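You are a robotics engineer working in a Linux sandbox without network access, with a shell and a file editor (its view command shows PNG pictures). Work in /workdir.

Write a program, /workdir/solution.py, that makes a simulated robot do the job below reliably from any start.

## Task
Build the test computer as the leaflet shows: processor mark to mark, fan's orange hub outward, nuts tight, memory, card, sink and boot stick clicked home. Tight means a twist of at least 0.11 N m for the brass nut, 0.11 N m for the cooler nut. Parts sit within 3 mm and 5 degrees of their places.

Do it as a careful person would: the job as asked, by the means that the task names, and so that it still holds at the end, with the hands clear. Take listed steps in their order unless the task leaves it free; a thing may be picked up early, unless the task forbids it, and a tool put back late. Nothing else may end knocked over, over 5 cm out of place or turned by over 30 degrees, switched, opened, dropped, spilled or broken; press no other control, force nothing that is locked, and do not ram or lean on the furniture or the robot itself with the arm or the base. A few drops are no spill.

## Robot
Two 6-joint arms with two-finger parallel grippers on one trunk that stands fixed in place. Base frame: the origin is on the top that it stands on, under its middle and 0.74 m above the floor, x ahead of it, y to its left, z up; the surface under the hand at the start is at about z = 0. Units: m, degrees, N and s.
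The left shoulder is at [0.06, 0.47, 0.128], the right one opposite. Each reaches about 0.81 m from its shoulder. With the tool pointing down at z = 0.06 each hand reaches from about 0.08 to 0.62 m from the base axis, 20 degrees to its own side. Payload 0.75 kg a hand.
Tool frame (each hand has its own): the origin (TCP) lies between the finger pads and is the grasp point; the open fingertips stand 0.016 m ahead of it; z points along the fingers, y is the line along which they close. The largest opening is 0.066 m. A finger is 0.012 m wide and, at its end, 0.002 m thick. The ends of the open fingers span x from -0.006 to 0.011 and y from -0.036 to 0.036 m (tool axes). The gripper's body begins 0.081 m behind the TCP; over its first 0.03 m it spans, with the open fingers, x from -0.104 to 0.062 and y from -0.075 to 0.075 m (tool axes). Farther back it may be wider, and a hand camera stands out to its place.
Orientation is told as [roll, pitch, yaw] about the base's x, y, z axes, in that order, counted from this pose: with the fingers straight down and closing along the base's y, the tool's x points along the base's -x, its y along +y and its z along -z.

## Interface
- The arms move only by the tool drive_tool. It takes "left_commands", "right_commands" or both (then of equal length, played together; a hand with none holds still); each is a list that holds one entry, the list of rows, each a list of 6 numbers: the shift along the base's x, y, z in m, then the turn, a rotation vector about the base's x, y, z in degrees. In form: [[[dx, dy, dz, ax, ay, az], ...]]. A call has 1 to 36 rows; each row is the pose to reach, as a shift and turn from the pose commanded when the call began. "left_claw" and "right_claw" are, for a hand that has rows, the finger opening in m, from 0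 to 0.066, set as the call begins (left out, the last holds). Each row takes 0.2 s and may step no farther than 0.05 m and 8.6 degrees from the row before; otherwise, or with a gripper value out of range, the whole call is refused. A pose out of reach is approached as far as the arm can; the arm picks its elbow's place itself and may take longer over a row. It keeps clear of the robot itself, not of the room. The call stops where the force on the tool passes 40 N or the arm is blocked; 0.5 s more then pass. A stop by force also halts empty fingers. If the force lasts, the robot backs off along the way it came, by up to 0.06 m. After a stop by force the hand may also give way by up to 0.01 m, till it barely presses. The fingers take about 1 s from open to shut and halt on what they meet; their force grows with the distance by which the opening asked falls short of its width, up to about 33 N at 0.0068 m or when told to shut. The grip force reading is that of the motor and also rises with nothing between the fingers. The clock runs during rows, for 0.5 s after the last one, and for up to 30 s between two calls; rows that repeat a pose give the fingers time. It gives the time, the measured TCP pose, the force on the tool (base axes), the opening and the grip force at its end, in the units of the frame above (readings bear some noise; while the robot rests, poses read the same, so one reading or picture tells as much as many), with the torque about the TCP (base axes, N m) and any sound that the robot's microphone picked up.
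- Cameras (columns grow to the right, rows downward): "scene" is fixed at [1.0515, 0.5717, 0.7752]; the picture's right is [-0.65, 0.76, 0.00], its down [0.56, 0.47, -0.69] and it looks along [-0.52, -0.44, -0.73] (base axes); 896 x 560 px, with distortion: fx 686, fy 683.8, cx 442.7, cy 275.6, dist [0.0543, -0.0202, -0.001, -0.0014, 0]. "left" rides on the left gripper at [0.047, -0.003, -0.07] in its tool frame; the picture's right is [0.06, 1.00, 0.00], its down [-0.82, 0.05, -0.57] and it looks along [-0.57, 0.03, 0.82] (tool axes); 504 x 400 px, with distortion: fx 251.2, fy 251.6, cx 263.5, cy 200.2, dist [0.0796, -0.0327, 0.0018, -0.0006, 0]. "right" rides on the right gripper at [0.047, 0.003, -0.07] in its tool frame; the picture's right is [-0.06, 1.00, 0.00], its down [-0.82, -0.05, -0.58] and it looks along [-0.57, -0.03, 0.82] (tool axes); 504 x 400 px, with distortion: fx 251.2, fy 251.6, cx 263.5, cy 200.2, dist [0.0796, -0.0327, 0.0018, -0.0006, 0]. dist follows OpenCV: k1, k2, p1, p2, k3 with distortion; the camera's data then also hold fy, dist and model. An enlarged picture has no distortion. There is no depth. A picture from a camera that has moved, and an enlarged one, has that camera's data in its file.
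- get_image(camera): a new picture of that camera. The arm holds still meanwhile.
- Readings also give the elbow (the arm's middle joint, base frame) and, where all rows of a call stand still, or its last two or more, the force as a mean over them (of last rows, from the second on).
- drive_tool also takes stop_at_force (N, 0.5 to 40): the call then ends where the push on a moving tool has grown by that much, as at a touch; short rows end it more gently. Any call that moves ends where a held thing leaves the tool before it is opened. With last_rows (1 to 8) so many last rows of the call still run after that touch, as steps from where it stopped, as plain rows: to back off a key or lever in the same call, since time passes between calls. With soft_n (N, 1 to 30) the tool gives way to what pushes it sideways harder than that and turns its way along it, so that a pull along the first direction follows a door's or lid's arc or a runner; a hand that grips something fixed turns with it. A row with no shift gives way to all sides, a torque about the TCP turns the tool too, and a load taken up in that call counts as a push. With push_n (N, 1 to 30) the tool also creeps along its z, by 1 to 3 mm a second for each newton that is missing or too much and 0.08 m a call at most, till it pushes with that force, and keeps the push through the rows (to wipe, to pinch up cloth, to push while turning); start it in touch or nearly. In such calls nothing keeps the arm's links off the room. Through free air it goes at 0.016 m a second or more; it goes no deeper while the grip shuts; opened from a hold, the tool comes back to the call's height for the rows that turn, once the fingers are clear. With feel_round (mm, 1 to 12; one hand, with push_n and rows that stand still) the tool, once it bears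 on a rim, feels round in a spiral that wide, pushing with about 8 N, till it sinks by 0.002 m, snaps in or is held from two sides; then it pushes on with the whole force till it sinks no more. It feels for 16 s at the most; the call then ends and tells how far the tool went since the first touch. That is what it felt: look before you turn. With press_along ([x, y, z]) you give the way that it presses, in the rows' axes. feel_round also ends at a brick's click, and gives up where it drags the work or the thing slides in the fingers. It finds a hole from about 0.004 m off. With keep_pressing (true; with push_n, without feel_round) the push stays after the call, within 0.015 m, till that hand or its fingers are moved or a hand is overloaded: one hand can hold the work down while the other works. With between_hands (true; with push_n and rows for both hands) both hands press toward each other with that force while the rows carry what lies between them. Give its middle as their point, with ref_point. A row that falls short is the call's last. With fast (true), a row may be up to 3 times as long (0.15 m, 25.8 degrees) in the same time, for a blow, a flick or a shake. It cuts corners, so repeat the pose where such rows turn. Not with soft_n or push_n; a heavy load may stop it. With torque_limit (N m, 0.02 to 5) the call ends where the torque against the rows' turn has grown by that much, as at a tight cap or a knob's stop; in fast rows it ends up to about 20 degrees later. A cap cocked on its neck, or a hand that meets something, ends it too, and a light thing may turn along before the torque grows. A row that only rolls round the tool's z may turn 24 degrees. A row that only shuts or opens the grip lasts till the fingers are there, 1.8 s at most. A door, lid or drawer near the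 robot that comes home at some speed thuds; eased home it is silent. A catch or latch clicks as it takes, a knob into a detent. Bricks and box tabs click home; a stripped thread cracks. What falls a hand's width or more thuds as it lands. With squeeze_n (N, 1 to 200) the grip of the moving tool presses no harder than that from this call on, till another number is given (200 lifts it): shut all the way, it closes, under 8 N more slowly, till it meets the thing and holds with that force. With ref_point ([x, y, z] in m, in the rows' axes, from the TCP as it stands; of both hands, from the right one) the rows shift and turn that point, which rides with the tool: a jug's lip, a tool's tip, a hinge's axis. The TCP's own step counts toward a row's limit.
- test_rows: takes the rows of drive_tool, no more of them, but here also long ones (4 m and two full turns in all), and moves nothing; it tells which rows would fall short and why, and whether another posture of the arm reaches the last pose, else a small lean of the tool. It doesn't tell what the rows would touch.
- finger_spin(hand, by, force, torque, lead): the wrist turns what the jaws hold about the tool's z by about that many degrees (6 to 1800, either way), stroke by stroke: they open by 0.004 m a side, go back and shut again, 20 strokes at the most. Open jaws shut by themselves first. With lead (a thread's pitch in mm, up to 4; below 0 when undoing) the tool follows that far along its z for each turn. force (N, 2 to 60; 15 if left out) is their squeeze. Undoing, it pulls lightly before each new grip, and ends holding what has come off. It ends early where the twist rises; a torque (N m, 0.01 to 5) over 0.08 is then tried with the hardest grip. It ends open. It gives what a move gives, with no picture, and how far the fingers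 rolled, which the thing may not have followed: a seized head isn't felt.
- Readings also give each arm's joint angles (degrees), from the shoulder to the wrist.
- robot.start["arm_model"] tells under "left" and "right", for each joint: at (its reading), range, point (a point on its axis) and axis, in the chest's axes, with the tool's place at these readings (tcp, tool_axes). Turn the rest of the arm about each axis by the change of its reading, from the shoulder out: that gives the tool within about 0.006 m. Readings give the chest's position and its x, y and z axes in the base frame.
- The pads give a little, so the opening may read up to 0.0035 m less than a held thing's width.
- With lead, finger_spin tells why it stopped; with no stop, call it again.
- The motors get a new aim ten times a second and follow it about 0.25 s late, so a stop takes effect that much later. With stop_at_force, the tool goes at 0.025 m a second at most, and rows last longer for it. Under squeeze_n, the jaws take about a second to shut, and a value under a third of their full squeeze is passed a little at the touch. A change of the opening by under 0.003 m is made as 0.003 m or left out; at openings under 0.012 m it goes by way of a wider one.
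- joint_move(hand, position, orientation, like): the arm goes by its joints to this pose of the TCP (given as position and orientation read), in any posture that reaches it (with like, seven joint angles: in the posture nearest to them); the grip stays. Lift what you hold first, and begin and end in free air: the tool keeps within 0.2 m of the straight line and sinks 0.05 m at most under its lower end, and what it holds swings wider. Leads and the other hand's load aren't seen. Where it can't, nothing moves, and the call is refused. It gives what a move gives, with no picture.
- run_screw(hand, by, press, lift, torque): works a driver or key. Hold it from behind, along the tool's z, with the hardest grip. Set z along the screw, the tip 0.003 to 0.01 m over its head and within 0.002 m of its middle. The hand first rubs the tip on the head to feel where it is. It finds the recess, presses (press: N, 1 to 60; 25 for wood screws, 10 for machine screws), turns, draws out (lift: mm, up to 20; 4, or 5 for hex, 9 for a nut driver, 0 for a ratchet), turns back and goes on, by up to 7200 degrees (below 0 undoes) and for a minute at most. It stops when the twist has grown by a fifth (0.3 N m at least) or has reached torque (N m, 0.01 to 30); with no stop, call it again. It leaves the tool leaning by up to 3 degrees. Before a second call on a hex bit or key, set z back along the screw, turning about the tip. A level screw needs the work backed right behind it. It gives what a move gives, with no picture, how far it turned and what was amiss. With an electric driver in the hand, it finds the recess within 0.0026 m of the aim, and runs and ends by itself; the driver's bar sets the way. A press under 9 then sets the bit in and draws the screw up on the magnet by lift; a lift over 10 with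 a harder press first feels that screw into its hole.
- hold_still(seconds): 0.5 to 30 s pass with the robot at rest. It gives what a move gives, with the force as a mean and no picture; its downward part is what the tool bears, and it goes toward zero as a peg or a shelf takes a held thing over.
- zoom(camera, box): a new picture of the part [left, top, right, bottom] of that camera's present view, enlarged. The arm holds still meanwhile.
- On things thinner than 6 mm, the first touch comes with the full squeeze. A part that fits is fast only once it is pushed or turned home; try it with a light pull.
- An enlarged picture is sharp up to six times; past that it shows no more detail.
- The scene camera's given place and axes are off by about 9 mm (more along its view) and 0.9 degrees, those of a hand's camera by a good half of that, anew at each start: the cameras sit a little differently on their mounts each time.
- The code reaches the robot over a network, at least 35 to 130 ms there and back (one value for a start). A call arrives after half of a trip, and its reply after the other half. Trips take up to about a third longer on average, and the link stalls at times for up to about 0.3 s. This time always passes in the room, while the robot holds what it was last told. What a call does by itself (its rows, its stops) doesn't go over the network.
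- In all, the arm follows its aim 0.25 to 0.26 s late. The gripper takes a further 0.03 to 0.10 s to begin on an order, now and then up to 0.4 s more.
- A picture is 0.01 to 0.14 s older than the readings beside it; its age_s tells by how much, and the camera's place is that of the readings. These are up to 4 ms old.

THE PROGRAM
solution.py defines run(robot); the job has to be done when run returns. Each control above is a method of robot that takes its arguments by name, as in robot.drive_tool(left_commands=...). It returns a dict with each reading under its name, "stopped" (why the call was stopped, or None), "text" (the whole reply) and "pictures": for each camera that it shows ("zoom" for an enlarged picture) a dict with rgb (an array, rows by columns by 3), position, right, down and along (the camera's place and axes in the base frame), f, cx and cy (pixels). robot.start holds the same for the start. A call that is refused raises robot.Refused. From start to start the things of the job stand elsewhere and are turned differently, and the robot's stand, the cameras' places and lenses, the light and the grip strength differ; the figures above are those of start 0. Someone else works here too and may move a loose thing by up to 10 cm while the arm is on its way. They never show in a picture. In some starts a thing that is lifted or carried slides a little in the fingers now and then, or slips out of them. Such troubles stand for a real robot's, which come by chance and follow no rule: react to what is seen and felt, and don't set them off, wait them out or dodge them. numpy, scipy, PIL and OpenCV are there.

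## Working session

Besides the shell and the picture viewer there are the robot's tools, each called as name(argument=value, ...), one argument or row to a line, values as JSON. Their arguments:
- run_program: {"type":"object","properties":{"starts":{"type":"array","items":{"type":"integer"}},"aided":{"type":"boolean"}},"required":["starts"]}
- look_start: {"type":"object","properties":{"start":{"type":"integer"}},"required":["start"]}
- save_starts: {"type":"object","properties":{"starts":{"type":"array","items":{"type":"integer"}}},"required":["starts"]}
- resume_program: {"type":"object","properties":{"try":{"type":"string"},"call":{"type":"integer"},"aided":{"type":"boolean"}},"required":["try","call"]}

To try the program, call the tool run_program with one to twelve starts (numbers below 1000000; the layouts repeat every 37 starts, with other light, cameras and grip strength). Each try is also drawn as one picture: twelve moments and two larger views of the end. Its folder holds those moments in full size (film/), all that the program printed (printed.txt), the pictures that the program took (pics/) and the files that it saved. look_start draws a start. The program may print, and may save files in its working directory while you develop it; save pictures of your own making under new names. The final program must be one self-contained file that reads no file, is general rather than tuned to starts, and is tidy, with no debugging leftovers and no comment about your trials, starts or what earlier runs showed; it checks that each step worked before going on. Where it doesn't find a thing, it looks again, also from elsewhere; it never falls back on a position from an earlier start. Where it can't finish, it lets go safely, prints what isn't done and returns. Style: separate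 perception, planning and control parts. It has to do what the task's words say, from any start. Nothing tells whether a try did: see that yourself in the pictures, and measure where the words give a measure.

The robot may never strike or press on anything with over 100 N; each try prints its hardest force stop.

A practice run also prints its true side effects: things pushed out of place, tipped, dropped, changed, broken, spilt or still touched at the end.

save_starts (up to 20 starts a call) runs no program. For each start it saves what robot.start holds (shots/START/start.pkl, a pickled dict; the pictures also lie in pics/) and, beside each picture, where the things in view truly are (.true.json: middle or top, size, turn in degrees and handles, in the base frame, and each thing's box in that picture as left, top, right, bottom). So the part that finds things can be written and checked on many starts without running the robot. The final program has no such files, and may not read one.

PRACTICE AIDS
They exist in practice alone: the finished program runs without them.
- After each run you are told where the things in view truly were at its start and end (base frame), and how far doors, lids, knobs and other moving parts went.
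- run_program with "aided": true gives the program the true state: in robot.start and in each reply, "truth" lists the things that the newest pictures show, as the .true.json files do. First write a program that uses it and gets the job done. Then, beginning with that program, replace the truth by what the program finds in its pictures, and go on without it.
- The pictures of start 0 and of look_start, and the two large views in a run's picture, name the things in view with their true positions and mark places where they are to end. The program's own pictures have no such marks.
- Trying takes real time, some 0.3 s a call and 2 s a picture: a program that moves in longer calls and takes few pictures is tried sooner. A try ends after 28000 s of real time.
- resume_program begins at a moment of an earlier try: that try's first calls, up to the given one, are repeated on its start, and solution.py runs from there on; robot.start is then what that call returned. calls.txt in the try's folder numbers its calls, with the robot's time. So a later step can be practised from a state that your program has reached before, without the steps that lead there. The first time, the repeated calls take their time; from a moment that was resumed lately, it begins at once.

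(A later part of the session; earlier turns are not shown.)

```bash
cd /workdir; cat src/f_eyes.py; cat src/b_parts.py
```

```text
# ======================================================================================
# Perception: taking pictures and finding the things in them
# ======================================================================================

JOSTLED = spread((0.5, 0.5, 0.05), (0.02, 0.02, 0.2))
ASTRAY = spread((3, 3, 2), (4, 4, 6))
TUMBLED = spread((4, 4, 4), (9, 9, 10))
TILTS = np.array([0 * X] + [rot(Z * turn * DEG) @ X * tilt * DEG for tilt in (8, 18, 30, 45) for turn in range(0, 360, 45)])
BENCH_LOW, BENCH_HIGH = np.array([-0.33, -0.56]), np.array([0.22, 0.56])


class Eyes:
    """Takes pictures and lets them correct the estimate."""

    def __init__(self, robot, world):
        self.robot, self.world, self.estimate = robot, world, world.estimate
        self.plain = {name: View(picture) for name, picture in robot.start["pictures"].items()}

    def view(self, name, points=None, closest=6.0):
        """A picture from the scene camera or a hand's, enlarged on some points if they are given."""
        camera = self.world.scene if name == "scene" else self.world.arms[name].camera
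        plain = self.plain[name]
        size, middle = plain.size, plain.size / 2
        if points is not None:
            plain.pose = camera.pose
            pixels = plain.project(points)[0]
            size = plain.size * np.clip(1.1 * (np.ptp(pixels, axis=0) / plain.size).max(), 1 / closest, 1)
            middle = np.clip((pixels.min(axis=0) + pixels.max(axis=0)) / 2, size / 2, plain.size - size / 2)
        box = np.round(np.r_[middle - size / 2, middle + size / 2]).astype(int).tolist()
        return View(self.robot.zoom(camera=name, box=box)["pictures"]["zoom"], camera)

    def close_up(self, name, shape, places, margin=0.025):
        corners = np.concatenate([carry(place, shape.corners) for place in places])
        return self.view(name, np.concatenate([corners + margin * way for way in (X, -X, Y, -Y)]))

    def occluders(self, view, things):
        bodies = self.world.bodies(things) + [(PLINTH, arm.shoulder.pose) for arm in self.world.arms.values()]
        for arm in self.world.arms.values():
            own = view.camera is arm.camera
            bodies += hand_bodies(arm.tool.pose, arm.opening)[:4] if own else arm.bodies()
        return bodies

    def match(self, view, root, things, effort=1):
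        view.pose = view.camera.pose
        trace = tracer(view, [thing.body for thing in things], self.occluders(view, things))
        points = trace(at(), 8, 100).points
        centre = points.mean(axis=0) if len(points) else root.pose[:3, 3]
        return fit(view, trace, centre, self.estimate.doubt(root, view.camera, centre), effort)

    def measure(self, view, root, things=None, slack=None, effort=1, least=0.45):
        """Fit things that hang together with root, which may have moved by slack. Tells whether they were seen."""
        things = self.world.family(root) if things is None else things
        if slack is not None:
            self.estimate.loosen(root, slack)
        found = self.match(view, root, things, effort)
        seen = found.count >= 25 and found.support >= least and found.surprise < 7
        note("measure", view, root, things, found, seen)
        if seen:
            self.estimate.update(root, view.camera, found)
        elif slack is not None:
            self.estimate.loosen(root, -slack)
        view.pose = view.camera.pose
        return seen

    def measure_fingers(self, view, arm, effort=1):
        """Learn where the camera sits on the hand from the fingers in its picture."""
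        view.pose, centre = arm.camera.pose, arm.tool.pose[:3, 3]
        found = fit(view, finger_tracer(view, arm.tool.pose, arm.opening), centre,
                    self.estimate.doubt(arm.tool, arm.camera, centre), effort)
        note("fingers", view, arm.tool, [], found, found.support > 0.6)
        if found.support > 0.6:
            found.information /= 4
            self.estimate.update(arm.tool, arm.camera, found)
        return found.support > 0.6

    def fixtures(self, without=()):
        """The trays and what stands untouched in their holders."""
        world = self.world
        return [world.table] + [thing for thing in world.things[2:]
                                if thing.known and thing.parent is world.table and thing not in without and not thing.moved]

    def surroundings(self, base, part):
        """The things that give a part's place its bearings, and the node that carries them all."""
        if base is self.world.table:
            return base, self.fixtures([part])
        root = self.world.board if self.world.board in base.lineage() else self.world.frame
        return root, [thing for thing in self.world.family(root) if thing is not part]

    def inspect(self, camera, part, base, slack=None, places=(), effort=1, least=0.45):
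        """One picture of a part, of other places for it and of what is round them. Tells what of it was seen."""
        view = self.close_up(camera, part.shape, (part.pose, *places))
        placed = base is not None and self.measure(view, *self.surroundings(base, part))
        return placed, self.measure(view, part, slack=slack, effort=effort, least=least)

    def confirm(self, camera, part, slack=World.RESTING):
        """Whether a part that no hand holds is seen about where it is thought to be."""
        self.estimate.loosen(self.world.frame, JOSTLED)
        return self.inspect(camera, part, part.parent, slack)[1] or self.inspect(camera, part, part.parent, ASTRAY, effort=3)[1]

    def guesses(self, clues, part, near, reach, fallen):
        """Poses that a view suggests for a part within reach of a point. Fallen parts may lie any way."""
        kind, spacing = part.kind, np.clip(part.kind.size / 3.5, 3.5 * MM, 12 * MM)
        spots = np.array(list(product(*map(np.arange, BENCH_LOW, BENCH_HIGH, [spacing] * 2))))
        spots = spots[np.linalg.norm(spots - near[:2], axis=1) < reach]
        attitudes = [axes for axes in kind.attitudes if fallen or not kind.stands or axes[2, 2] > 0.99]
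        relief = Relief(self.world.bodies([part]), BENCH_LOW, BENCH_HIGH)
        found = likely_places(clues, relief, part.shape, attitudes, TILTS if fallen else TILTS[:1], spots, 10 if fallen else 6)
        doubt = spread(np.array([0.7, 0.7, 0]) * spacing / MM + Z * (2.5 if fallen else 1), (8, 8, 10) if fallen else (1, 1, 10))
        return found + [place for place in part.haunts if np.linalg.norm(place[:2, 3] - near[:2]) < reach + kind.size], doubt

    def spot(self, camera, view, parts, near, reach, fallen=False, ruled_out=()):
        """Look in a view for parts whose places aren't known, but not at points that have been ruled out."""
        clues = parts and Clues(view, self.occluders(view, []))
        for part in parts:
            last = part.pose
            guesses, doubt = self.guesses(clues, part, near, reach, fallen)
            guesses = [place for place in guesses if all(
                np.linalg.norm(carry(place, part.kind.middle) - point) > 0.012 for point in ruled_out)]
            if self.pick_out(camera, clues, part, guesses, doubt):
                part.known, part.moved = True, part.moved or np.abs(part.pose - last)[:3, 3].max() > 3 * MM
                clues.explain(part.body)
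            else:
                part.local = last

    def sight_of(self, camera, part):
        """A picture of where a part seems to lie, with the camera's place put right by the things round it."""
        view = self.close_up(camera, part.shape, [part.pose], 0.045)
        self.measure(view, self.world.table, self.fixtures([part]))
        self.measure(view, self.world.frame, slack=JOSTLED)
        return Clues(view, self.occluders(view, [part]))

    def locate(self, part, sights):
        """Settle from several pictures how a part lies. Tells whether they bear it out."""
        def merit(place, _, fits):
            weights = np.sqrt([found.count for found in fits]) + 1e-6
            colours = [sight.score(part.shape, place[:3, :3], place[None, :3, 3])[0] for sight in sights]
            return (np.average([found.support for found in fits], weights=weights), np.average(colours, weights=weights),
                    sum(found.count >= 25 and found.support > 0.42 for found in fits))

        guesses = [part.pose]
        for sight in sights[:2]:
            guesses += self.guesses(sight, part, part.middle, 0.015 + 0.3 * part.kind.size, True)[0]
        guesses = [place for index, place in enumerate(guesses) if not any(np.allclose(place, other) for other in guesses[:index])]
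        results = [fit_in_all(sights, part.shape, place, TUMBLED) for place in guesses]
        merits = [merit(*result) for result in results]
        best = np.argmax([support + 0.12 * colours for support, colours, _ in merits])
        (place, doubt, _), (support, colours, witnesses) = results[best], merits[best]
        note("locate", part.name, len(guesses), best, support, colours, witnesses, dd(at(), place))
        self.estimate.attach(part, self.world.table, place, restated(doubt + spread(0.7, 0.5), place[:3, :3].T, part.kind.middle))
        return support > 0.46 and colours > 0.2 and witnesses >= 2

    def pick_out(self, camera, clues, part, guesses, doubt):
        """Fit a part at each guessed pose, and try the best fits in a picture of their own."""
        def put(place, share):
            self.estimate.attach(part, self.world.table, place, restated(doubt * share, place[:3, :3].T, part.kind.middle))

        fits, rivals = [], {other.shape for other in self.world.parts if other.kind.size == part.kind.size}
        for guess in guesses:
            put(guess, 1)
            found = self.match(clues.view, part, [part], 2)
            place = found.change @ guess
            colours = {shape: clues.score(shape, place[:3, :3], place[None, :3, 3])[0] for shape in rivals}
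            note("guess", part.name, np.round(place[:3, 3] / MM), found.support, found.count, colours[part.shape], max(colours.values())) if found.support > 0.45 else None
            coloured = max(colours, key=colours.get) is part.shape and colours[part.shape] > (0.5 if found.count < 150 else -1)
            if found.count >= 10 and found.support > 0.52 and coloured:
                fits.append((found.support + 0.1 * colours[part.shape], place))
        for _, place in sorted(fits, key=lambda entry: -entry[0])[:3]:
            put(place, 0.2)
            if self.measure(self.close_up(camera, part.shape, [place], 0.015), part, [part], effort=2, least=0.52):
                return True
        return False

    def tell_apart(self, camera, part):
        """Turn a part into that one of its look-alike poses whose colours suit a picture. Tells whether the picture settles it."""
        view = self.close_up(camera, part.shape, [part.pose], 0.03)
        self.measure(view, part, slack=World.RESTING)
        scores, count = Clues(view, self.occluders(view, [part])).contest(part.shape, [part.pose @ turn for turn in part.kind.twins])
        second, best = np.sort(scores)[-2:]
        note("twins", part.name, camera, scores, count)
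        settled = count > 25 and best - second > 0.6 * count / len(scores) * 2
        if settled and scores.argmax():
            self.estimate.attach(part, part.parent, part.local @ part.kind.twins[scores.argmax()], 4 * World.RESTING)
        return settled
# ======================================================================================
# The kinds of part: how each may be gripped, how it may lie, and what it takes to seat it
# ======================================================================================


@dataclass
class Pinch:
    """Two opposite faces: their normal, distance, and the spots between them for the pads, best first (mm)."""
    axis: np.ndarray
    width: float
    spots: list
    sweep: float = 60

    def tools(self, inward):
        """Tool poses with their costs, leaning about the line between the pads by up to the sweep from a direction."""
        angles = [angle for angle in np.arange(-180, 180, 7.5) if abs(angle) <= self.sweep]
        for (*spot, cost), angle, side in product(self.spots, angles, (1, -1)):
            along, across = rot(self.axis * angle * DEG) @ inward, side * self.axis
            axes = np.c_[np.cross(across, along), across, along]
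            yield pose(axes, np.array(spot) * MM - axes @ PAD), cost


@dataclass
class Grasps:
    """Tool poses in a part's frame, with the width gripped and a cost for each."""
    tools: np.ndarray
    widths: np.ndarray
    costs: np.ndarray
    checked: dict = field(default_factory=dict)

    @staticmethod
    def listed(entries):
        """Grasps from a list of (tool, width, cost), without repeats."""
        found = {fingerprint(entry[0]): entry for entry in reversed(entries)}
        return Grasps(*map(np.array, zip(*found.values()))) if found else None

    def free(self, index, shape):
        """Whether the open hand keeps clear of the part itself."""
        if index not in self.checked:
            hand = hand_bodies(self.tools[index], opened(self.widths[index], 2.5 * MM))
            self.checked[index] = gap(skin(hand), [(shape, at())], MM) >= 0.15 * MM
        return self.checked[index]


@dataclass(eq=False)
class Kind:
    """Heights are in millimetres above the seat: of its mouth, of the part before it is fastened, and of letting go.
    Pinches serve while it is upright, holds when it has fallen."""
    shape: Shape
    pinches: list
    holds: list
    mouth: float
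    snug: float = 0.0
    let_go: float = 0.0
    alike: list = field(default_factory=lambda: [at()])
    twins: list = field(default_factory=lambda: [at()])
    clicks: bool = False
    screws: bool = False
    stands: bool = False
    focus: tuple = (0, 0, 0)
    crown: tuple = (0, 0)
    aside: tuple = (0, 0, 0)
    weight: float = 0.1
    play: float = 0.0

    @cached_property
    def middle(self):
        return (self.shape.low + self.shape.high) / 2

    @cached_property
    def size(self):
        return np.linalg.norm(self.shape.high - self.shape.low) / 2

    @cached_property
    def attitudes(self):
        """The ways in which it stands or lies steadily on a level top, as far as their outlines differ."""
        found = {}
        for tip, yaw in product((0 * X, 90 * X, -90 * X, 90 * Y, -90 * Y, 180 * X), range(0, 360, 15)):
            turned = at(yaw=yaw) @ pose(rot(tip * DEG))
            looks = (pose((turned @ first @ second)[:3, :3]) for first in self.alike for second in self.twins)
            extent = np.abs(pose(rot(tip * DEG))[:3, :3]) @ (self.shape.high - self.shape.low)
            if extent[:2].min() > 0.24 * extent[2]:
                found.setdefault(min(map(fingerprint, looks)), turned[:3, :3])
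        return list(found.values())

    @cached_property
    def grasps(self):
        found = []
        for pinch in self.pinches:
            inward = -Z if abs(pinch.axis[2]) < 0.5 else X
            for tool, cost in pinch.tools(inward):
                found += [(turn @ tool, pinch.width * MM, cost) for turn in self.alike]
        return Grasps.listed(found)

    def lying_grasps(self, place):
        """Grasps from above on a part that lies any way: deep enough to reach its faces, yet clear of what it lies on."""
        found = []
        for hold, turn in product(self.holds, self.alike):
            down = -(place @ turn)[2, :3]
            if abs(hold.axis @ down) > 0.8:
                continue
            floor = (self.shape.skin @ down).max()
            for tool, cost in hold.tools(unit(down - hold.axis * (hold.axis @ down))):
                lowest = (carry(tool, TIP) @ down).max() + abs(hold.axis @ down) * hold.width * MM / 2
                for lift in max(lowest - floor + 0.8 * MM, 0) + np.array([0, 2.5 * MM]):
                    if lift * (tool[:3, 2] @ down) < 4.9 * MM and lift * abs(tool[:3, 0] @ down) < 3 * MM:
                        found.append((turn @ shift(-lift * down) @ tool, hold.width * MM, cost + 4 + lift / MM))
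        return Grasps.listed(found)


def fingerprint(matrix):
    return np.round(matrix[:3] * [99.7, 99.7, 99.7, 1997]).astype(int).tobytes()


def turns(count, axis=Z, centre=(0, 0, 0)):
    return [turn_about(axis * 2 * np.pi * index / count, np.array(centre) * MM) for index in range(count)]


def grid(xs, ys, zs, middle=(0, 0), cost=0.0):
    """Spots for the pads: the worse the farther from the middle, and each level a little worse than the one before."""
    return [(x, y, z, cost + np.hypot(x - middle[0], y - middle[1]) / 15 + 0.4 * rank)
            for x, y, (rank, z) in product(xs, ys, enumerate(zs))]


def nut_kind(colour):
    return Kind(nut(colour), [Pinch(Y, 15.7, grid([0], [0], (8, 9.5)))],
                [Pinch(Y, 15.7, grid([0], [0], [7.9])), Pinch(Z, 12.9, grid([0], [0], [6.45]))],
                mouth=7.2, snug=4.2, alike=turns(24), stands=True, screws=True)


BOARD = Kind(board(), [Pinch(Y, 44.5, grid([3.4], [0], (4.8, 5.6, 6.4), (3.4, 0)), 45),
                       Pinch(X, 44.5, grid([20], [16.6], (4.8, 5.6, 6.4), (20, 0)), 45)], [], mouth=9, weight=3)
BRASS_NUT, COOLER_NUT = nut_kind(BRASS), nut_kind(BLACK)
COIN = Kind(coin(), [Pinch(X, 3.2, grid([0], [0], (15, 17, 19)), 0)], [Pinch(Y, 20, grid([0], [0], [10]))],
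            mouth=8.4, alike=turns(24, X, (0, 0, 10)), play=4.5)
SINK = Kind(sink(), [Pinch(X, 24, grid([0], (0, -9, 9), (9, 12))), Pinch(Y, 36, grid([0], [0], (9, 12)))],
            [Pinch(axis, width, grid([0], [0], [8.5])) for axis, width in ((X, 24), (Y, 36), (Z, 17))],
            mouth=3.5, snug=1.1, alike=turns(2), clicks=True, stands=True)
PROCESSOR = Kind(processor(), [Pinch(axis, 35, grid([0], [0], (5.6, 6.3, 7, 7.6)), 40) for axis in (X, Y)],
                 [Pinch(axis, 35, grid([0], [0], [2.3])) for axis in (X, Y)], mouth=2, twins=turns(4), stands=True)
CONTACT_FRAME = Kind(
    contact_frame(),
    [Pinch(Y, 56, grid((0, -18, 18), [0], (5, 5.8, 6.6))), Pinch(X, 56, grid([0], (0, -18, 18), (5, 5.8, 6.6))),
     Pinch(Y, 5.45, grid([0], (25.3, -25.3), (5, 5.8, 6.6))), Pinch(X, 5.45, grid((25.3, -25.3), [0], (5, 5.8, 6.6)))],
    [Pinch(Y, 5.45, grid((0, -15, 15), (25.3, -25.3), [3.25])), Pinch(X, 5.45, grid((25.3, -25.3), (0, -15, 15), [3.25])),
     Pinch(Z, 6.5, grid((25.3, -25.3), (25.3, 0, -25.3), [3.25]) + grid([0], (25.3, -25.3), [3.25]))],
    mouth=4.7, stands=True)
COOLER = Kind(cooler(), [Pinch(Y, 40, grid((0, -22, 22), [0], (92, 99)), 100)],
              [Pinch(Y, 40, grid((-28, 28), [0], (80, 95))), Pinch(X, 18.2, grid([0], (-50, 50), [9.5])),
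               Pinch(X, 35.6, grid([0], (-12, 12), [4]))], mouth=10, weight=3, stands=True)
FAN = Kind(fan(), [Pinch(Y, 25, grid([0], [0], [77]) + grid((-30, 30), [0], [74]), 100)],
           [Pinch(Y, 25, grid((-35, 0, 35), [0], (75, 5)) + grid((-35, 35), [0], [40]))],
           mouth=45, let_go=10, twins=turns(2), weight=1, aside=(0, -6, 0), stands=True)
MEMORY = Kind(memory(), [Pinch(Y, 6.6, grid((0, -15, 15, -30, 30, -50, 52), [0], (29, 34)), 100)],
              [Pinch(Y, 6.6, grid((0, -25, 25, -52, 52), [0], (30, 17))), Pinch(Z, 40, grid((0, -20, 20, -40, 40), [0], [20]))],
              mouth=4.5, snug=0.7, twins=turns(2), clicks=True, weight=0.3)
CARD = Kind(card(), [Pinch(X, 30.8, grid([14.6], (0, -20, 20, -45, 45), [92], (14.6, 0)), 100)],
            [Pinch(X, 30.8, grid([14.6], (0, -35, 35, -70, 80), (95, 22), (14.6, 0)) + grid([14.6], (-70, 80), [58], (14.6, 0)))],
            mouth=8.2, snug=1.6, clicks=True, focus=(7, 55, 55), crown=(4, 0), weight=3)
BOOT_STICK = Kind(boot_stick(), [Pinch(X, 9.1, grid([0], (0, -5, 5), (36, 41, 31, 26, 21)), 90),
                                 Pinch(Y, 18, grid([0], [0], (36, 41, 22)), 90)],
                  [Pinch(axis, width, grid([0], [0], (28, 38, 18))) for axis, width in ((X, 9.1), (Y, 18))],
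                  mouth=7.6, snug=4, clicks=True)
DRIVE = Kind(drive(), [Pinch(Y, 9.7, grid((0, -20, 20), [0], [88]), 100)],
             [Pinch(Y, 9.7, grid((-28, 0, 28), [0], (92, 8)) + grid((-28, 28), [0], [50]))], mouth=31, weight=0.6)
```

```bash
cd /workdir; cat dev/src.py; cat /tmp/c7.py; cat lg; cat dev/feas.py; grep -n "^def \|^class \|^[A-Z_, ]* = " src/a_geometry.py src/b_models.py src/c_vision.py src/d_kinematics.py | cut -c1-170
```

```text
import glob,os,sys,time,pickle,json
for f in sorted(glob.glob('/workdir/src/*.py')): exec(compile(open(f).read(),f,'exec'))
from lib import load_pic, save
np.set_printoptions(precision=2,suppress=True,linewidth=190)
def start(n): return pickle.load(open(f'/workdir/shots/{n}/start.pkl','rb'))
def tile(ims,cols):
    h=max(i.shape[0] for i in ims); w=max(i.shape[1] for i in ims); rows=-(-len(ims)//cols)
    out=np.zeros((h*rows,w*cols,3),np.uint8)
    for k,i in enumerate(ims): out[k//cols*h:k//cols*h+i.shape[0],k%cols*w:k%cols*w+i.shape[1]]=i
    return out
def draw(v,bodies,others=[],col=(255,0,255),im=None,spacing=5):
    im=v.rgb.copy() if im is None else im
    o=outline(v,bodies,others,spacing,limit=20000)
    for p in v.project(o.points)[0]: cv2.circle(im,(int(round(p[0]*16)),int(round(p[1]*16))),8,col,-1,cv2.LINE_AA,4)
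    return im
def wire(v,bodies,col=(0,255,0),im=None):
    im=v.rgb.copy() if im is None else im
    for sh,T in bodies:
        for s in sh.solids:
            p,d=v.project(carry(T,s.corners*MM))
            if d.min()>.01: cv2.polylines(im,[cv2.convexHull((p*16).astype(np.int32))],True,col,1,cv2.LINE_AA,4)
    return im
NOTED=[]; EYES=[None]; OUT=[sys.stdout]; REC=[None]
def log(*a): print(*([f'[{REC[0].n} {REC[0].t:.0f}]'] if REC[0] else []),*[np.round(x,2) if isinstance(x,(float,np.floating)) else x for x in a],file=OUT[0],flush=True)
def note(kind,*a):
    """dev log: writes a line and, for fits, keeps an overlay"""
    if kind in('measure','fingers'):
        v,root,things,F,seen=a; cam=getattr(v.camera,'label','?'); k=len(NOTED); NOTED.append(1)
        log(f'   #{k} {cam} {getattr(root,"name","fingers")}: {"ok" if seen else "NO"} s={F.support:.2f} n={F.count} z={F.surprise:.1f}',np.round(F.step[:3]/MM,1),np.round(F.step[3:]/DEG,1))
        if things and REC[0]:
            keep=v.pose; v.pose=inverse(F.change)@keep
            im=draw(v,[t.body for t in things],[(s,inverse(F.change)@T) for s,T in EYES[0].occluders(v,things)],spacing=6); v.pose=keep
            cv2.imwrite(f'ov/{k:03d}.jpg',im[...,::-1],[1,85])
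    else: log(kind,*a)
class Rec:
    def __init__(s,robot):
        s.r=robot; s.start=robot.start; s.Refused=robot.Refused; s.n=0; s.t=robot.start['t']; REC[0]=s; OUT[0]=open('log.txt','w'); os.makedirs('ov',exist_ok=True)
        s.f=open('log.pkl','wb'); pickle.dump(('start',{},robot.start),s.f); s.snap=None
    def __getattr__(s,n):
        def f(**k):
            S=s.snap() if s.snap and n=='zoom' else None
            r=getattr(s.r,n)(**k); s.n+=1; s.t=r.get('t',s.t); rr=dict(r); rr['pictures']={c:{**p,'rgb':cv2.imencode('.jpg',p['rgb'],[1,95])[1]} for c,p in (r.get('pictures') or {}).items()}; rr['snap']=S
            pickle.dump((n,k,rr),s.f); s.f.flush()
            if r.get('stopped'): log('   STOPPED',r['stopped'])
            extra=[l for l in r['text'].split('\n') if not l.startswith(('t:','left_','right_','chest','left joints','right joints'))]
            if extra and n not in('zoom','get_image'): log('   TEXT',' | '.join(extra)[:300])
            return r
        return f
def loadlog(run,decode=True):
    L=[]
    with open(f'/workdir/runs/{run}/log.pkl','rb') as f:
        try:
            while 1: L.append(pickle.load(f))
        except EOFError: pass
    if len(L)==1: L=L[0]
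    for n,k,r in L[1:]:
        for p in r['pictures'].values():
            if decode: p['rgb']=cv2.imdecode(p['rgb'],1)
    return L
def ovs(run,ks,cols=3,name='ov'):
    ims=[cv2.imread(f'/workdir/runs/{run}/ov/{k:03d}.jpg')[...,::-1] for k in ks]
    ims=[np.ascontiguousarray(i[:,130:-130] if i.shape[1]>600 else cv2.resize(i,(636,500),interpolation=cv2.INTER_CUBIC)) for i in ims]
    for i,k in zip(ims,ks): cv2.putText(i,str(k),(5,20),0,.7,(255,255,0),2)
    save(tile(ims,cols),name)
def label(w,eyes):
    w.scene.label='scene'; EYES[0]=eyes
    for h,a in w.arms.items(): a.camera.label=h
def dump(w,hands,name='state.pkl'):
    """picklable snapshot of the estimate"""
    idx={id(n):i for i,n in enumerate(w.estimate.nodes)}
    S=dict(cov=w.estimate.covariance.copy(),nodes=[{k:(idx.get(id(v)) if k=='parent' else v) for k,v in vars(n).items() if k in('parent','local','joints','offsets','known','moved')} for n in w.estimate.nodes],
           hands={x.name:{k:v for k,v in vars(x).items() if k in('learnt','unsure','load','held_width','command','exact')} for x in hands.values()},open={h:a.opening for h,a in w.arms.items()})
    if name: pickle.dump(S,open(name,'wb'))
    return pickle.loads(pickle.dumps(S))
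def restore(w,hands,S):
    w.estimate.covariance=S['cov'].copy()
    for n,d in zip(w.estimate.nodes,S['nodes']):
        for k,v in d.items(): setattr(n,k,(None if v is None else w.estimate.nodes[v]) if k=='parent' else v)
        if 'joints' in d: n.place(n.joints)
    for x in hands.values(): vars(x).update(S['hands'][x.name])
    for h,a in w.arms.items(): a.opening=S['open'][h]

def from_truth(w,n):
    """dev only: put scattered parts where the saved truth has them"""
    T=json.load(open(f'/workdir/shots/{n%37}/pics/000_scene.true.json'))['things']; F=next(t for t in T if t['name']=='test frame')
    lay=inverse(at(F['centre'][0]*1e3,F['centre'][1]*1e3,0,F['yaw']-90))
    for nm,parts in(('cooler fan',[w.fan]),('tower cooler',[w.cooler]),('chipset sink',[w.sink]),('brass nut',w.brass_nuts),('cooler nut',w.cooler_nuts)):
        for t,p in zip([t for t in T if t['name']==nm],parts):
            P=lay@at(t['centre'][0]*1e3,t['centre'][1]*1e3,t['foot_top_z'][0]*1e3,0 if 'nut' in nm else t['yaw']-90)
            if np.linalg.norm(P[:2,3]-p.local[:2,3])>.008 and nm!='tower cooler' or np.linalg.norm(P[:2,3]-p.local[:2,3])>.02: p.local=P; p.moved=True; w.estimate.loosen(p,spread((1.5,1.5,.3),(.3,.3,1)))
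def begin(robot):
    """dev: wrap the robot"""
    robot=Rec(robot); n=int(os.getcwd().split('start')[-1])
    J=Job(robot); label(J.world,J.eyes); robot.snap=lambda:dump(J.world,J.skills.hands,None)
    return robot,n,J
def dd(a,b): return np.round(np.r_[difference(a,b)]/np.repeat([MM,DEG],3),1)
# offline test of spot + twins with a fake robot that crops the recorded picture
import sys; sys.path.insert(0,'/tmp')
from c2 import *
import src
class Fake:
    def __init__(s,start): s.start=start
    def zoom(s,camera,box):
        v=s.v; p=s.plain; sc=v.f/p.f; b=(np.array(box,float).reshape(2,2)-p.centre)*sc+v.centre; k=min(v.size[0]/(b[1,0]-b[0,0]),2.5)
        M=np.array([[k,0,-k*b[0,0]],[0,k,-k*b[0,1]]]); im=cv2.warpAffine(v.rgb,M,tuple(map(int,v.size)),flags=cv2.INTER_CUBIC)
        return {'pictures':{'zoom':dict(rgb=im,f=v.f*k,cx=(v.centre[0]-b[0,0])*k,cy=(v.centre[1]-b[0,1])*k)}}
src.note=lambda k,*a: print('    ',k,*a) if k in('twins',) else None
for n in (0,1,3,5,9,12):
    V=views(n); st=loadlog(f'010_start{n}',False)[0][2]
    for i in (1,3,0):
        w,cam,v=V[i]; R=Fake(st); E=Eyes(R,w); R.v=v; R.plain=E.plain[cam]; t0=time.time()
        loose=w.brass_nuts+w.cooler_nuts+[w.sink]+([w.fan,w.cooler] if cam=='scene' else [])
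        if i==0: loose=[w.card]
        for t in w.brass_nuts+w.cooler_nuts+[w.sink]: t.local=at(); t.known=False
        for t in loose: t.known=False; t.moved=False
        if cam!='scene': from_truth(w,n)
        E.spot(cam,v,loose,np.zeros(3),2.)
        print(n,cam,f'{time.time()-t0:.0f}s',' '.join(f'{t.name[-7:]}{dd(at(),t.pose)[[0,1,2,5] if i else slice(6)].round().astype(int)}' for t in loose if t.known))
        if i==1:
            for t in (w.fan,w.processor,w.memory[0]):
                if t.known: print('      settled',E.tell_apart(cam,t),dd(at(),t.pose)[5])
    w=World(st); from_truth(w,n); print('   truth',' '.join(f'{t.name[-7:]}{dd(at(),t.pose)[[0,1,2,5]].round().astype(int)}' for t in w.brass_nuts+w.cooler_nuts+[w.sink,w.fan,w.cooler] if t.moved))
#!/bin/bash
# lg RUN [pattern-from] [n]: filtered log
grep -v -E '#|guess|haul|SURVEY|stroke |travel' runs/$1/log.txt | sed -e 's/np.True_/T/g; s/np.False_/F/g; s/  */ /g' | cut -c1-170
from src import *
def steps(w):
    F,B=w.frame,w.board
    return [('board',w.board,Seat(F,at(0,-42,25.6))),('nutA',w.brass_nuts[0],Seat(B,at(-80,-100,0))),('nutB',w.brass_nuts[1],Seat(B,at(82,100,0))),
     ('coin',w.coin,Seat(B,at(83,-5,2))),('sink',w.sink,Seat(B,at(79,45,1.15))),('cpu',w.processor,Seat(B,at(20,0,2.8))),('cf',w.contact_frame,Seat(B,at(20,0,0))),
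     ('cooler',w.cooler,Seat(B,at(20,0,7.4))),('cn+',w.cooler_nuts[0],Seat(w.cooler,at(0,52,11))),('cn-',w.cooler_nuts[1],Seat(w.cooler,at(0,-52,11))),
     ('fan',w.fan,Seat(w.cooler,at(0,-33,27))),('mem2',w.memory[0],Seat(B,at(21,-86.2,1.5))),('mem0',w.memory[1],Seat(B,at(21,-104.2,1.5))),('card',w.card,Seat(B,at(-80,20,2))),
     ('nutP',w.brass_nuts[2],Seat(F,at(-66,89,140))),('boot',w.boot_stick,Seat(B,at(83,-45.5,2))),('dr1',w.drives[0],Seat(F,at(55,115,14))),('dr2',w.drives[1],Seat(F,at(55,145,14)))]
def lean(s): return np.degrees(np.arccos(-s.tool[2,2]))
def table(fx,fy,sx,sy,only=None):
    w=World(start(0)); w.stand.local=at(-fx,-fy); w.frame.local=at(sx,sy); out=[]; t=time.time(); total=0
    for name,th,seat in steps(w):
        if not only or name in only:
            t1=time.time()
            try:
                r=plan_route(w,th,seat); total+=r.cost
                o=f'{name}:{"".join(s.arm.name[0] for s in r.stances[::2])}{"^" if r.in_air else ""}{r.cost:.0f}/{r.stances[-1].cost:.0f}@{lean(r.stances[-1]):.0f}'
            except Trouble: o=name+':NONE'; total+=80
            if 'nut' in th.name:
                try: s,a=plan_stroke(w,th,seat); o+=f'[{s.arm.name[0]}{a/DEG:.0f}@{lean(s):.0f} {s.cost:.0f}]'; total+=s.cost
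                except Trouble: o+='[NONE]'; total+=80
            out.append(o+(f'({time.time()-t1:.0f}s)' if time.time()-t1>4 else ''))
        th.parent,th.local=seat.base,seat.local
    print(f'{fx} {fy} {sx} {sy} total {total:.0f} {time.time()-t:.0f}s:',' '.join(out),flush=True)
if __name__=='__main__':
    for a in sys.argv[1:]: table(*map(int,a.split(',')))
src/a_geometry.py:15:MM = 0.001
src/a_geometry.py:16:DEG = np.pi / 180
src/a_geometry.py:17:X, Y, Z = np.eye(3)
src/a_geometry.py:18:DOWN = np.diag([-1.0, 1.0, -1.0])
src/a_geometry.py:21:def rot(vector):
src/a_geometry.py:25:def rotvec(matrix):
src/a_geometry.py:29:def pose(rotation=None, position=(0, 0, 0)):
src/a_geometry.py:37:def at(x=0.0, y=0.0, z=0.0, yaw=0.0):
src/a_geometry.py:42:def shift(vector):
src/a_geometry.py:46:def turn_about(vector, centre):
src/a_geometry.py:51:def inverse(matrix):
src/a_geometry.py:55:def carry(matrix, points):
src/a_geometry.py:59:def unit(vectors):
src/a_geometry.py:63:def yaw_of(matrix):
src/a_geometry.py:67:def wrap(angle):
src/a_geometry.py:71:def difference(start, end):
src/a_geometry.py:76:def between(start, end, share):
src/a_geometry.py:81:def upright(place, model):
src/a_geometry.py:87:def ranges(counts):
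src/a_geometry.py:94:class Solid:
src/a_geometry.py:101:def box(xs, ys, zs, colour, exact=True):
src/a_geometry.py:105:def bevelled(xs, ys, zs, colour, bevel):
src/a_geometry.py:111:def rod(centre, radius, span, colour, axis=2, sides=20, exact=True):
src/a_geometry.py:119:def walls(xs, ys, zs, thickness, colour):
src/a_geometry.py:126:def about(middle, half):
src/a_geometry.py:130:class Shape:
src/a_geometry.py:201:def gap(points, bodies, reach):
src/a_geometry.py:230:def skin(bodies, step=1):
src/b_models.py:5:BLUE, DARK_BLUE, TEAL, GREEN = (50, 125, 190), (65, 100, 160), (40, 150, 150), (60, 125, 85)
src/b_models.py:6:WHITE, PALE, STEEL, ALLOY = (225, 225, 225), (205, 205, 203), (185, 185, 185), (170, 172, 177)
src/b_models.py:7:GREY, SLATE, BLACK, HOLE = (150, 150, 152), (105, 105, 108), (50, 50, 52), (14, 14, 14)
src/b_models.py:8:RED, YELLOW, BRASS, COPPER = (190, 45, 55), (220, 200, 75), (190, 155, 65), (180, 110, 55)
src/b_models.py:9:CREAM, BROWN, ORANGE, MAT = (210, 203, 182), (80, 50, 42), (200, 108, 55), (145, 178, 158)
src/b_models.py:10:SHINY = (BRASS, COPPER, STEEL)
src/b_models.py:13:def patch(points, z, colour, exact=True):
src/b_models.py:18:def spot(x, y, radius, z, colour, stretch=1.0):
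src/b_models.py:23:def stud(x, y, foot, top):
src/b_models.py:29:def pocket(centre, half, span, wall, chamfer, colour, floor=HOLE):
src/b_models.py:41:def brackets(centre, half, legs, wall, top, colour):
src/b_models.py:49:TRAY_X, TRAY_Y, TRAY_FLOOR, TRAY_RIM = (-147.6, 175.3), (195.1, 445.1), 4.0, 11.0
src/b_models.py:50:BOARD_STUDS = ((-80, -142), (82, 58))
src/b_models.py:51:POST = (-66, 89)
src/b_models.py:52:STANDOFFS = ((-80, -22), (-80, 58), (20, -137), (20, -42), (82, -142))
src/b_models.py:53:BAYS = ((55, 115), (55, 145))
src/b_models.py:54:COOLER_STUDS = ((20, 52), (20, -52))
src/b_models.py:55:MEMORY_SLOTS = tuple((21, -104.2 + 9 * index) for index in range(4))
src/b_models.py:58:def trays():
src/b_models.py:75:def leaflet():
src/b_models.py:80:def frame():
src/b_models.py:90:def board():
src/b_models.py:113:def nut(colour):
src/b_models.py:118:def coin():
src/b_models.py:122:def sink():
src/b_models.py:127:def processor():
src/b_models.py:133:def contact_frame():
src/b_models.py:137:def cooler():
src/b_models.py:150:def fan():
src/b_models.py:158:def memory():
src/b_models.py:163:def card():
src/b_models.py:172:def boot_stick():
src/b_models.py:177:def drive():
src/b_models.py:182:def blade(side):
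src/b_models.py:189:def knuckle(side):
src/b_models.py:196:FINGER_EDGES = np.array([[[8.44, 1.83, 15.2], [18.35, 24.06, -35]], [[-27.06, 7.03, -55], [-1.32, -0.11, 15.2]],
src/b_models.py:198:BLADES = {side: blade(side) for side in (1, -1)}
src/b_models.py:199:KNUCKLES = {side: knuckle(side) for side in (1, -1)}
src/b_models.py:200:PALM = Shape([box((-21, 21), (-75, 75), (-107, -81), BLACK, False), box((-30, 29), (-26, 26), (-205, -81), BLACK, False),
src/b_models.py:202:LENS = Shape([box((37, 62), (-13, 13), (-92, -68), BLACK, False)])
src/b_models.py:203:LINKS = (Shape([box((-25, 25), (-45, 45), (-30, 310), BLACK, False), box((-25, 85), (-45, 45), (270, 325), BLACK, False)]),
src/b_models.py:205:PLINTH = Shape([rod((0, 0), 112, (-128, -108), BLACK, exact=False), rod((0, 0), 65, (-108, 20), BLACK, exact=False)])
src/b_models.py:206:PAD = np.array([3.3, 0, 11.3]) * MM
src/b_models.py:207:TIP = np.array([[-1.3, 0, 15.3], [8.4, 0, 15.3]]) * MM
src/b_models.py:208:NARROWEST, WIDEST = 0.0122, 0.066
src/b_models.py:211:def opened(width, margin):
src/b_models.py:215:def hand_bodies(tool, opening):
src/c_vision.py:5:NEAR = 0.012
src/c_vision.py:8:class View:
src/c_vision.py:57:def camera_pose(picture):
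src/c_vision.py:62:def tone(rgb):
src/c_vision.py:67:def sample(image, pixels):
src/c_vision.py:73:class Hits:
src/c_vision.py:83:def cast(view, pixels, bodies):
src/c_vision.py:126:class Outline:
src/c_vision.py:133:def image_normals(view, points, tangents):
src/c_vision.py:139:def outline(view, bodies, others, spacing, gap=1.5, limit=900):
src/c_vision.py:183:def edge_strength(changes, steps):
src/c_vision.py:192:def nearby_edges(view, pixels, normals, steps, reach, blur):
src/c_vision.py:206:def motion_rows(view, points, normals, centre):
src/c_vision.py:214:def spread(shifts, turns):
src/c_vision.py:219:def motion(step, centre):
src/c_vision.py:223:def tracer(view, bodies, others):
src/c_vision.py:229:def finger_tracer(view, tool, opening):
src/c_vision.py:247:class Fit:
src/c_vision.py:261:def edge_scores(view, edges, steps, centre, blur):
src/c_vision.py:279:def search(view, edges, centre, prior, random, tries=1200, keep=30):
src/c_vision.py:305:def distinct(ranked, scales, distance):
src/c_vision.py:315:def polish(view, trace, centre, prior, step, reaches=(4, 3, 3, 2, 2)):
src/c_vision.py:339:def best_fit(fits):
src/c_vision.py:344:def fit(view, trace, centre, prior, effort=1):
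src/c_vision.py:356:def fit_in_all(sights, shape, place, prior):
src/c_vision.py:372:def likeness(tones, expected, light, hue):
src/c_vision.py:381:class Clues:
src/c_vision.py:383:    STEP = 3
src/c_vision.py:469:class Relief:
src/c_vision.py:471:    CELL = 2 * MM
src/c_vision.py:486:def resting(relief, shape, axes, spots, tilts):
src/c_vision.py:503:def likely_places(clues, relief, shape, attitudes, tilts, spots, count):
src/d_kinematics.py:5:SIDES = {"left": 1, "right": -1}
src/d_kinematics.py:6:SHOULDER = np.array([0.06, 0.47, 0.128])
src/d_kinematics.py:7:UPPER_ARM, FOREARM, WRIST = np.array([0.05955, 0, 0.3]), 0.3, 0.1997
src/d_kinematics.py:8:FULL_STRETCH = 0.601
src/d_kinematics.py:9:JOINT_LOW, JOINT_HIGH = np.radians([[-170, -98, 10, -170, 14, -170], [170, 66, 170, 170, 122, 170]])
src/d_kinematics.py:10:LINK_WEIGHTS = 9.81 * np.array([0.8, 0.79, 0.32, 0.41, 0.7])
src/d_kinematics.py:14:class Posture:
src/d_kinematics.py:36:def posture(joints):
src/d_kinematics.py:48:def solve(tools):
src/d_kinematics.py:63:def read_tool(reply, name):
src/d_kinematics.py:69:def read_joints(reply, name):
```

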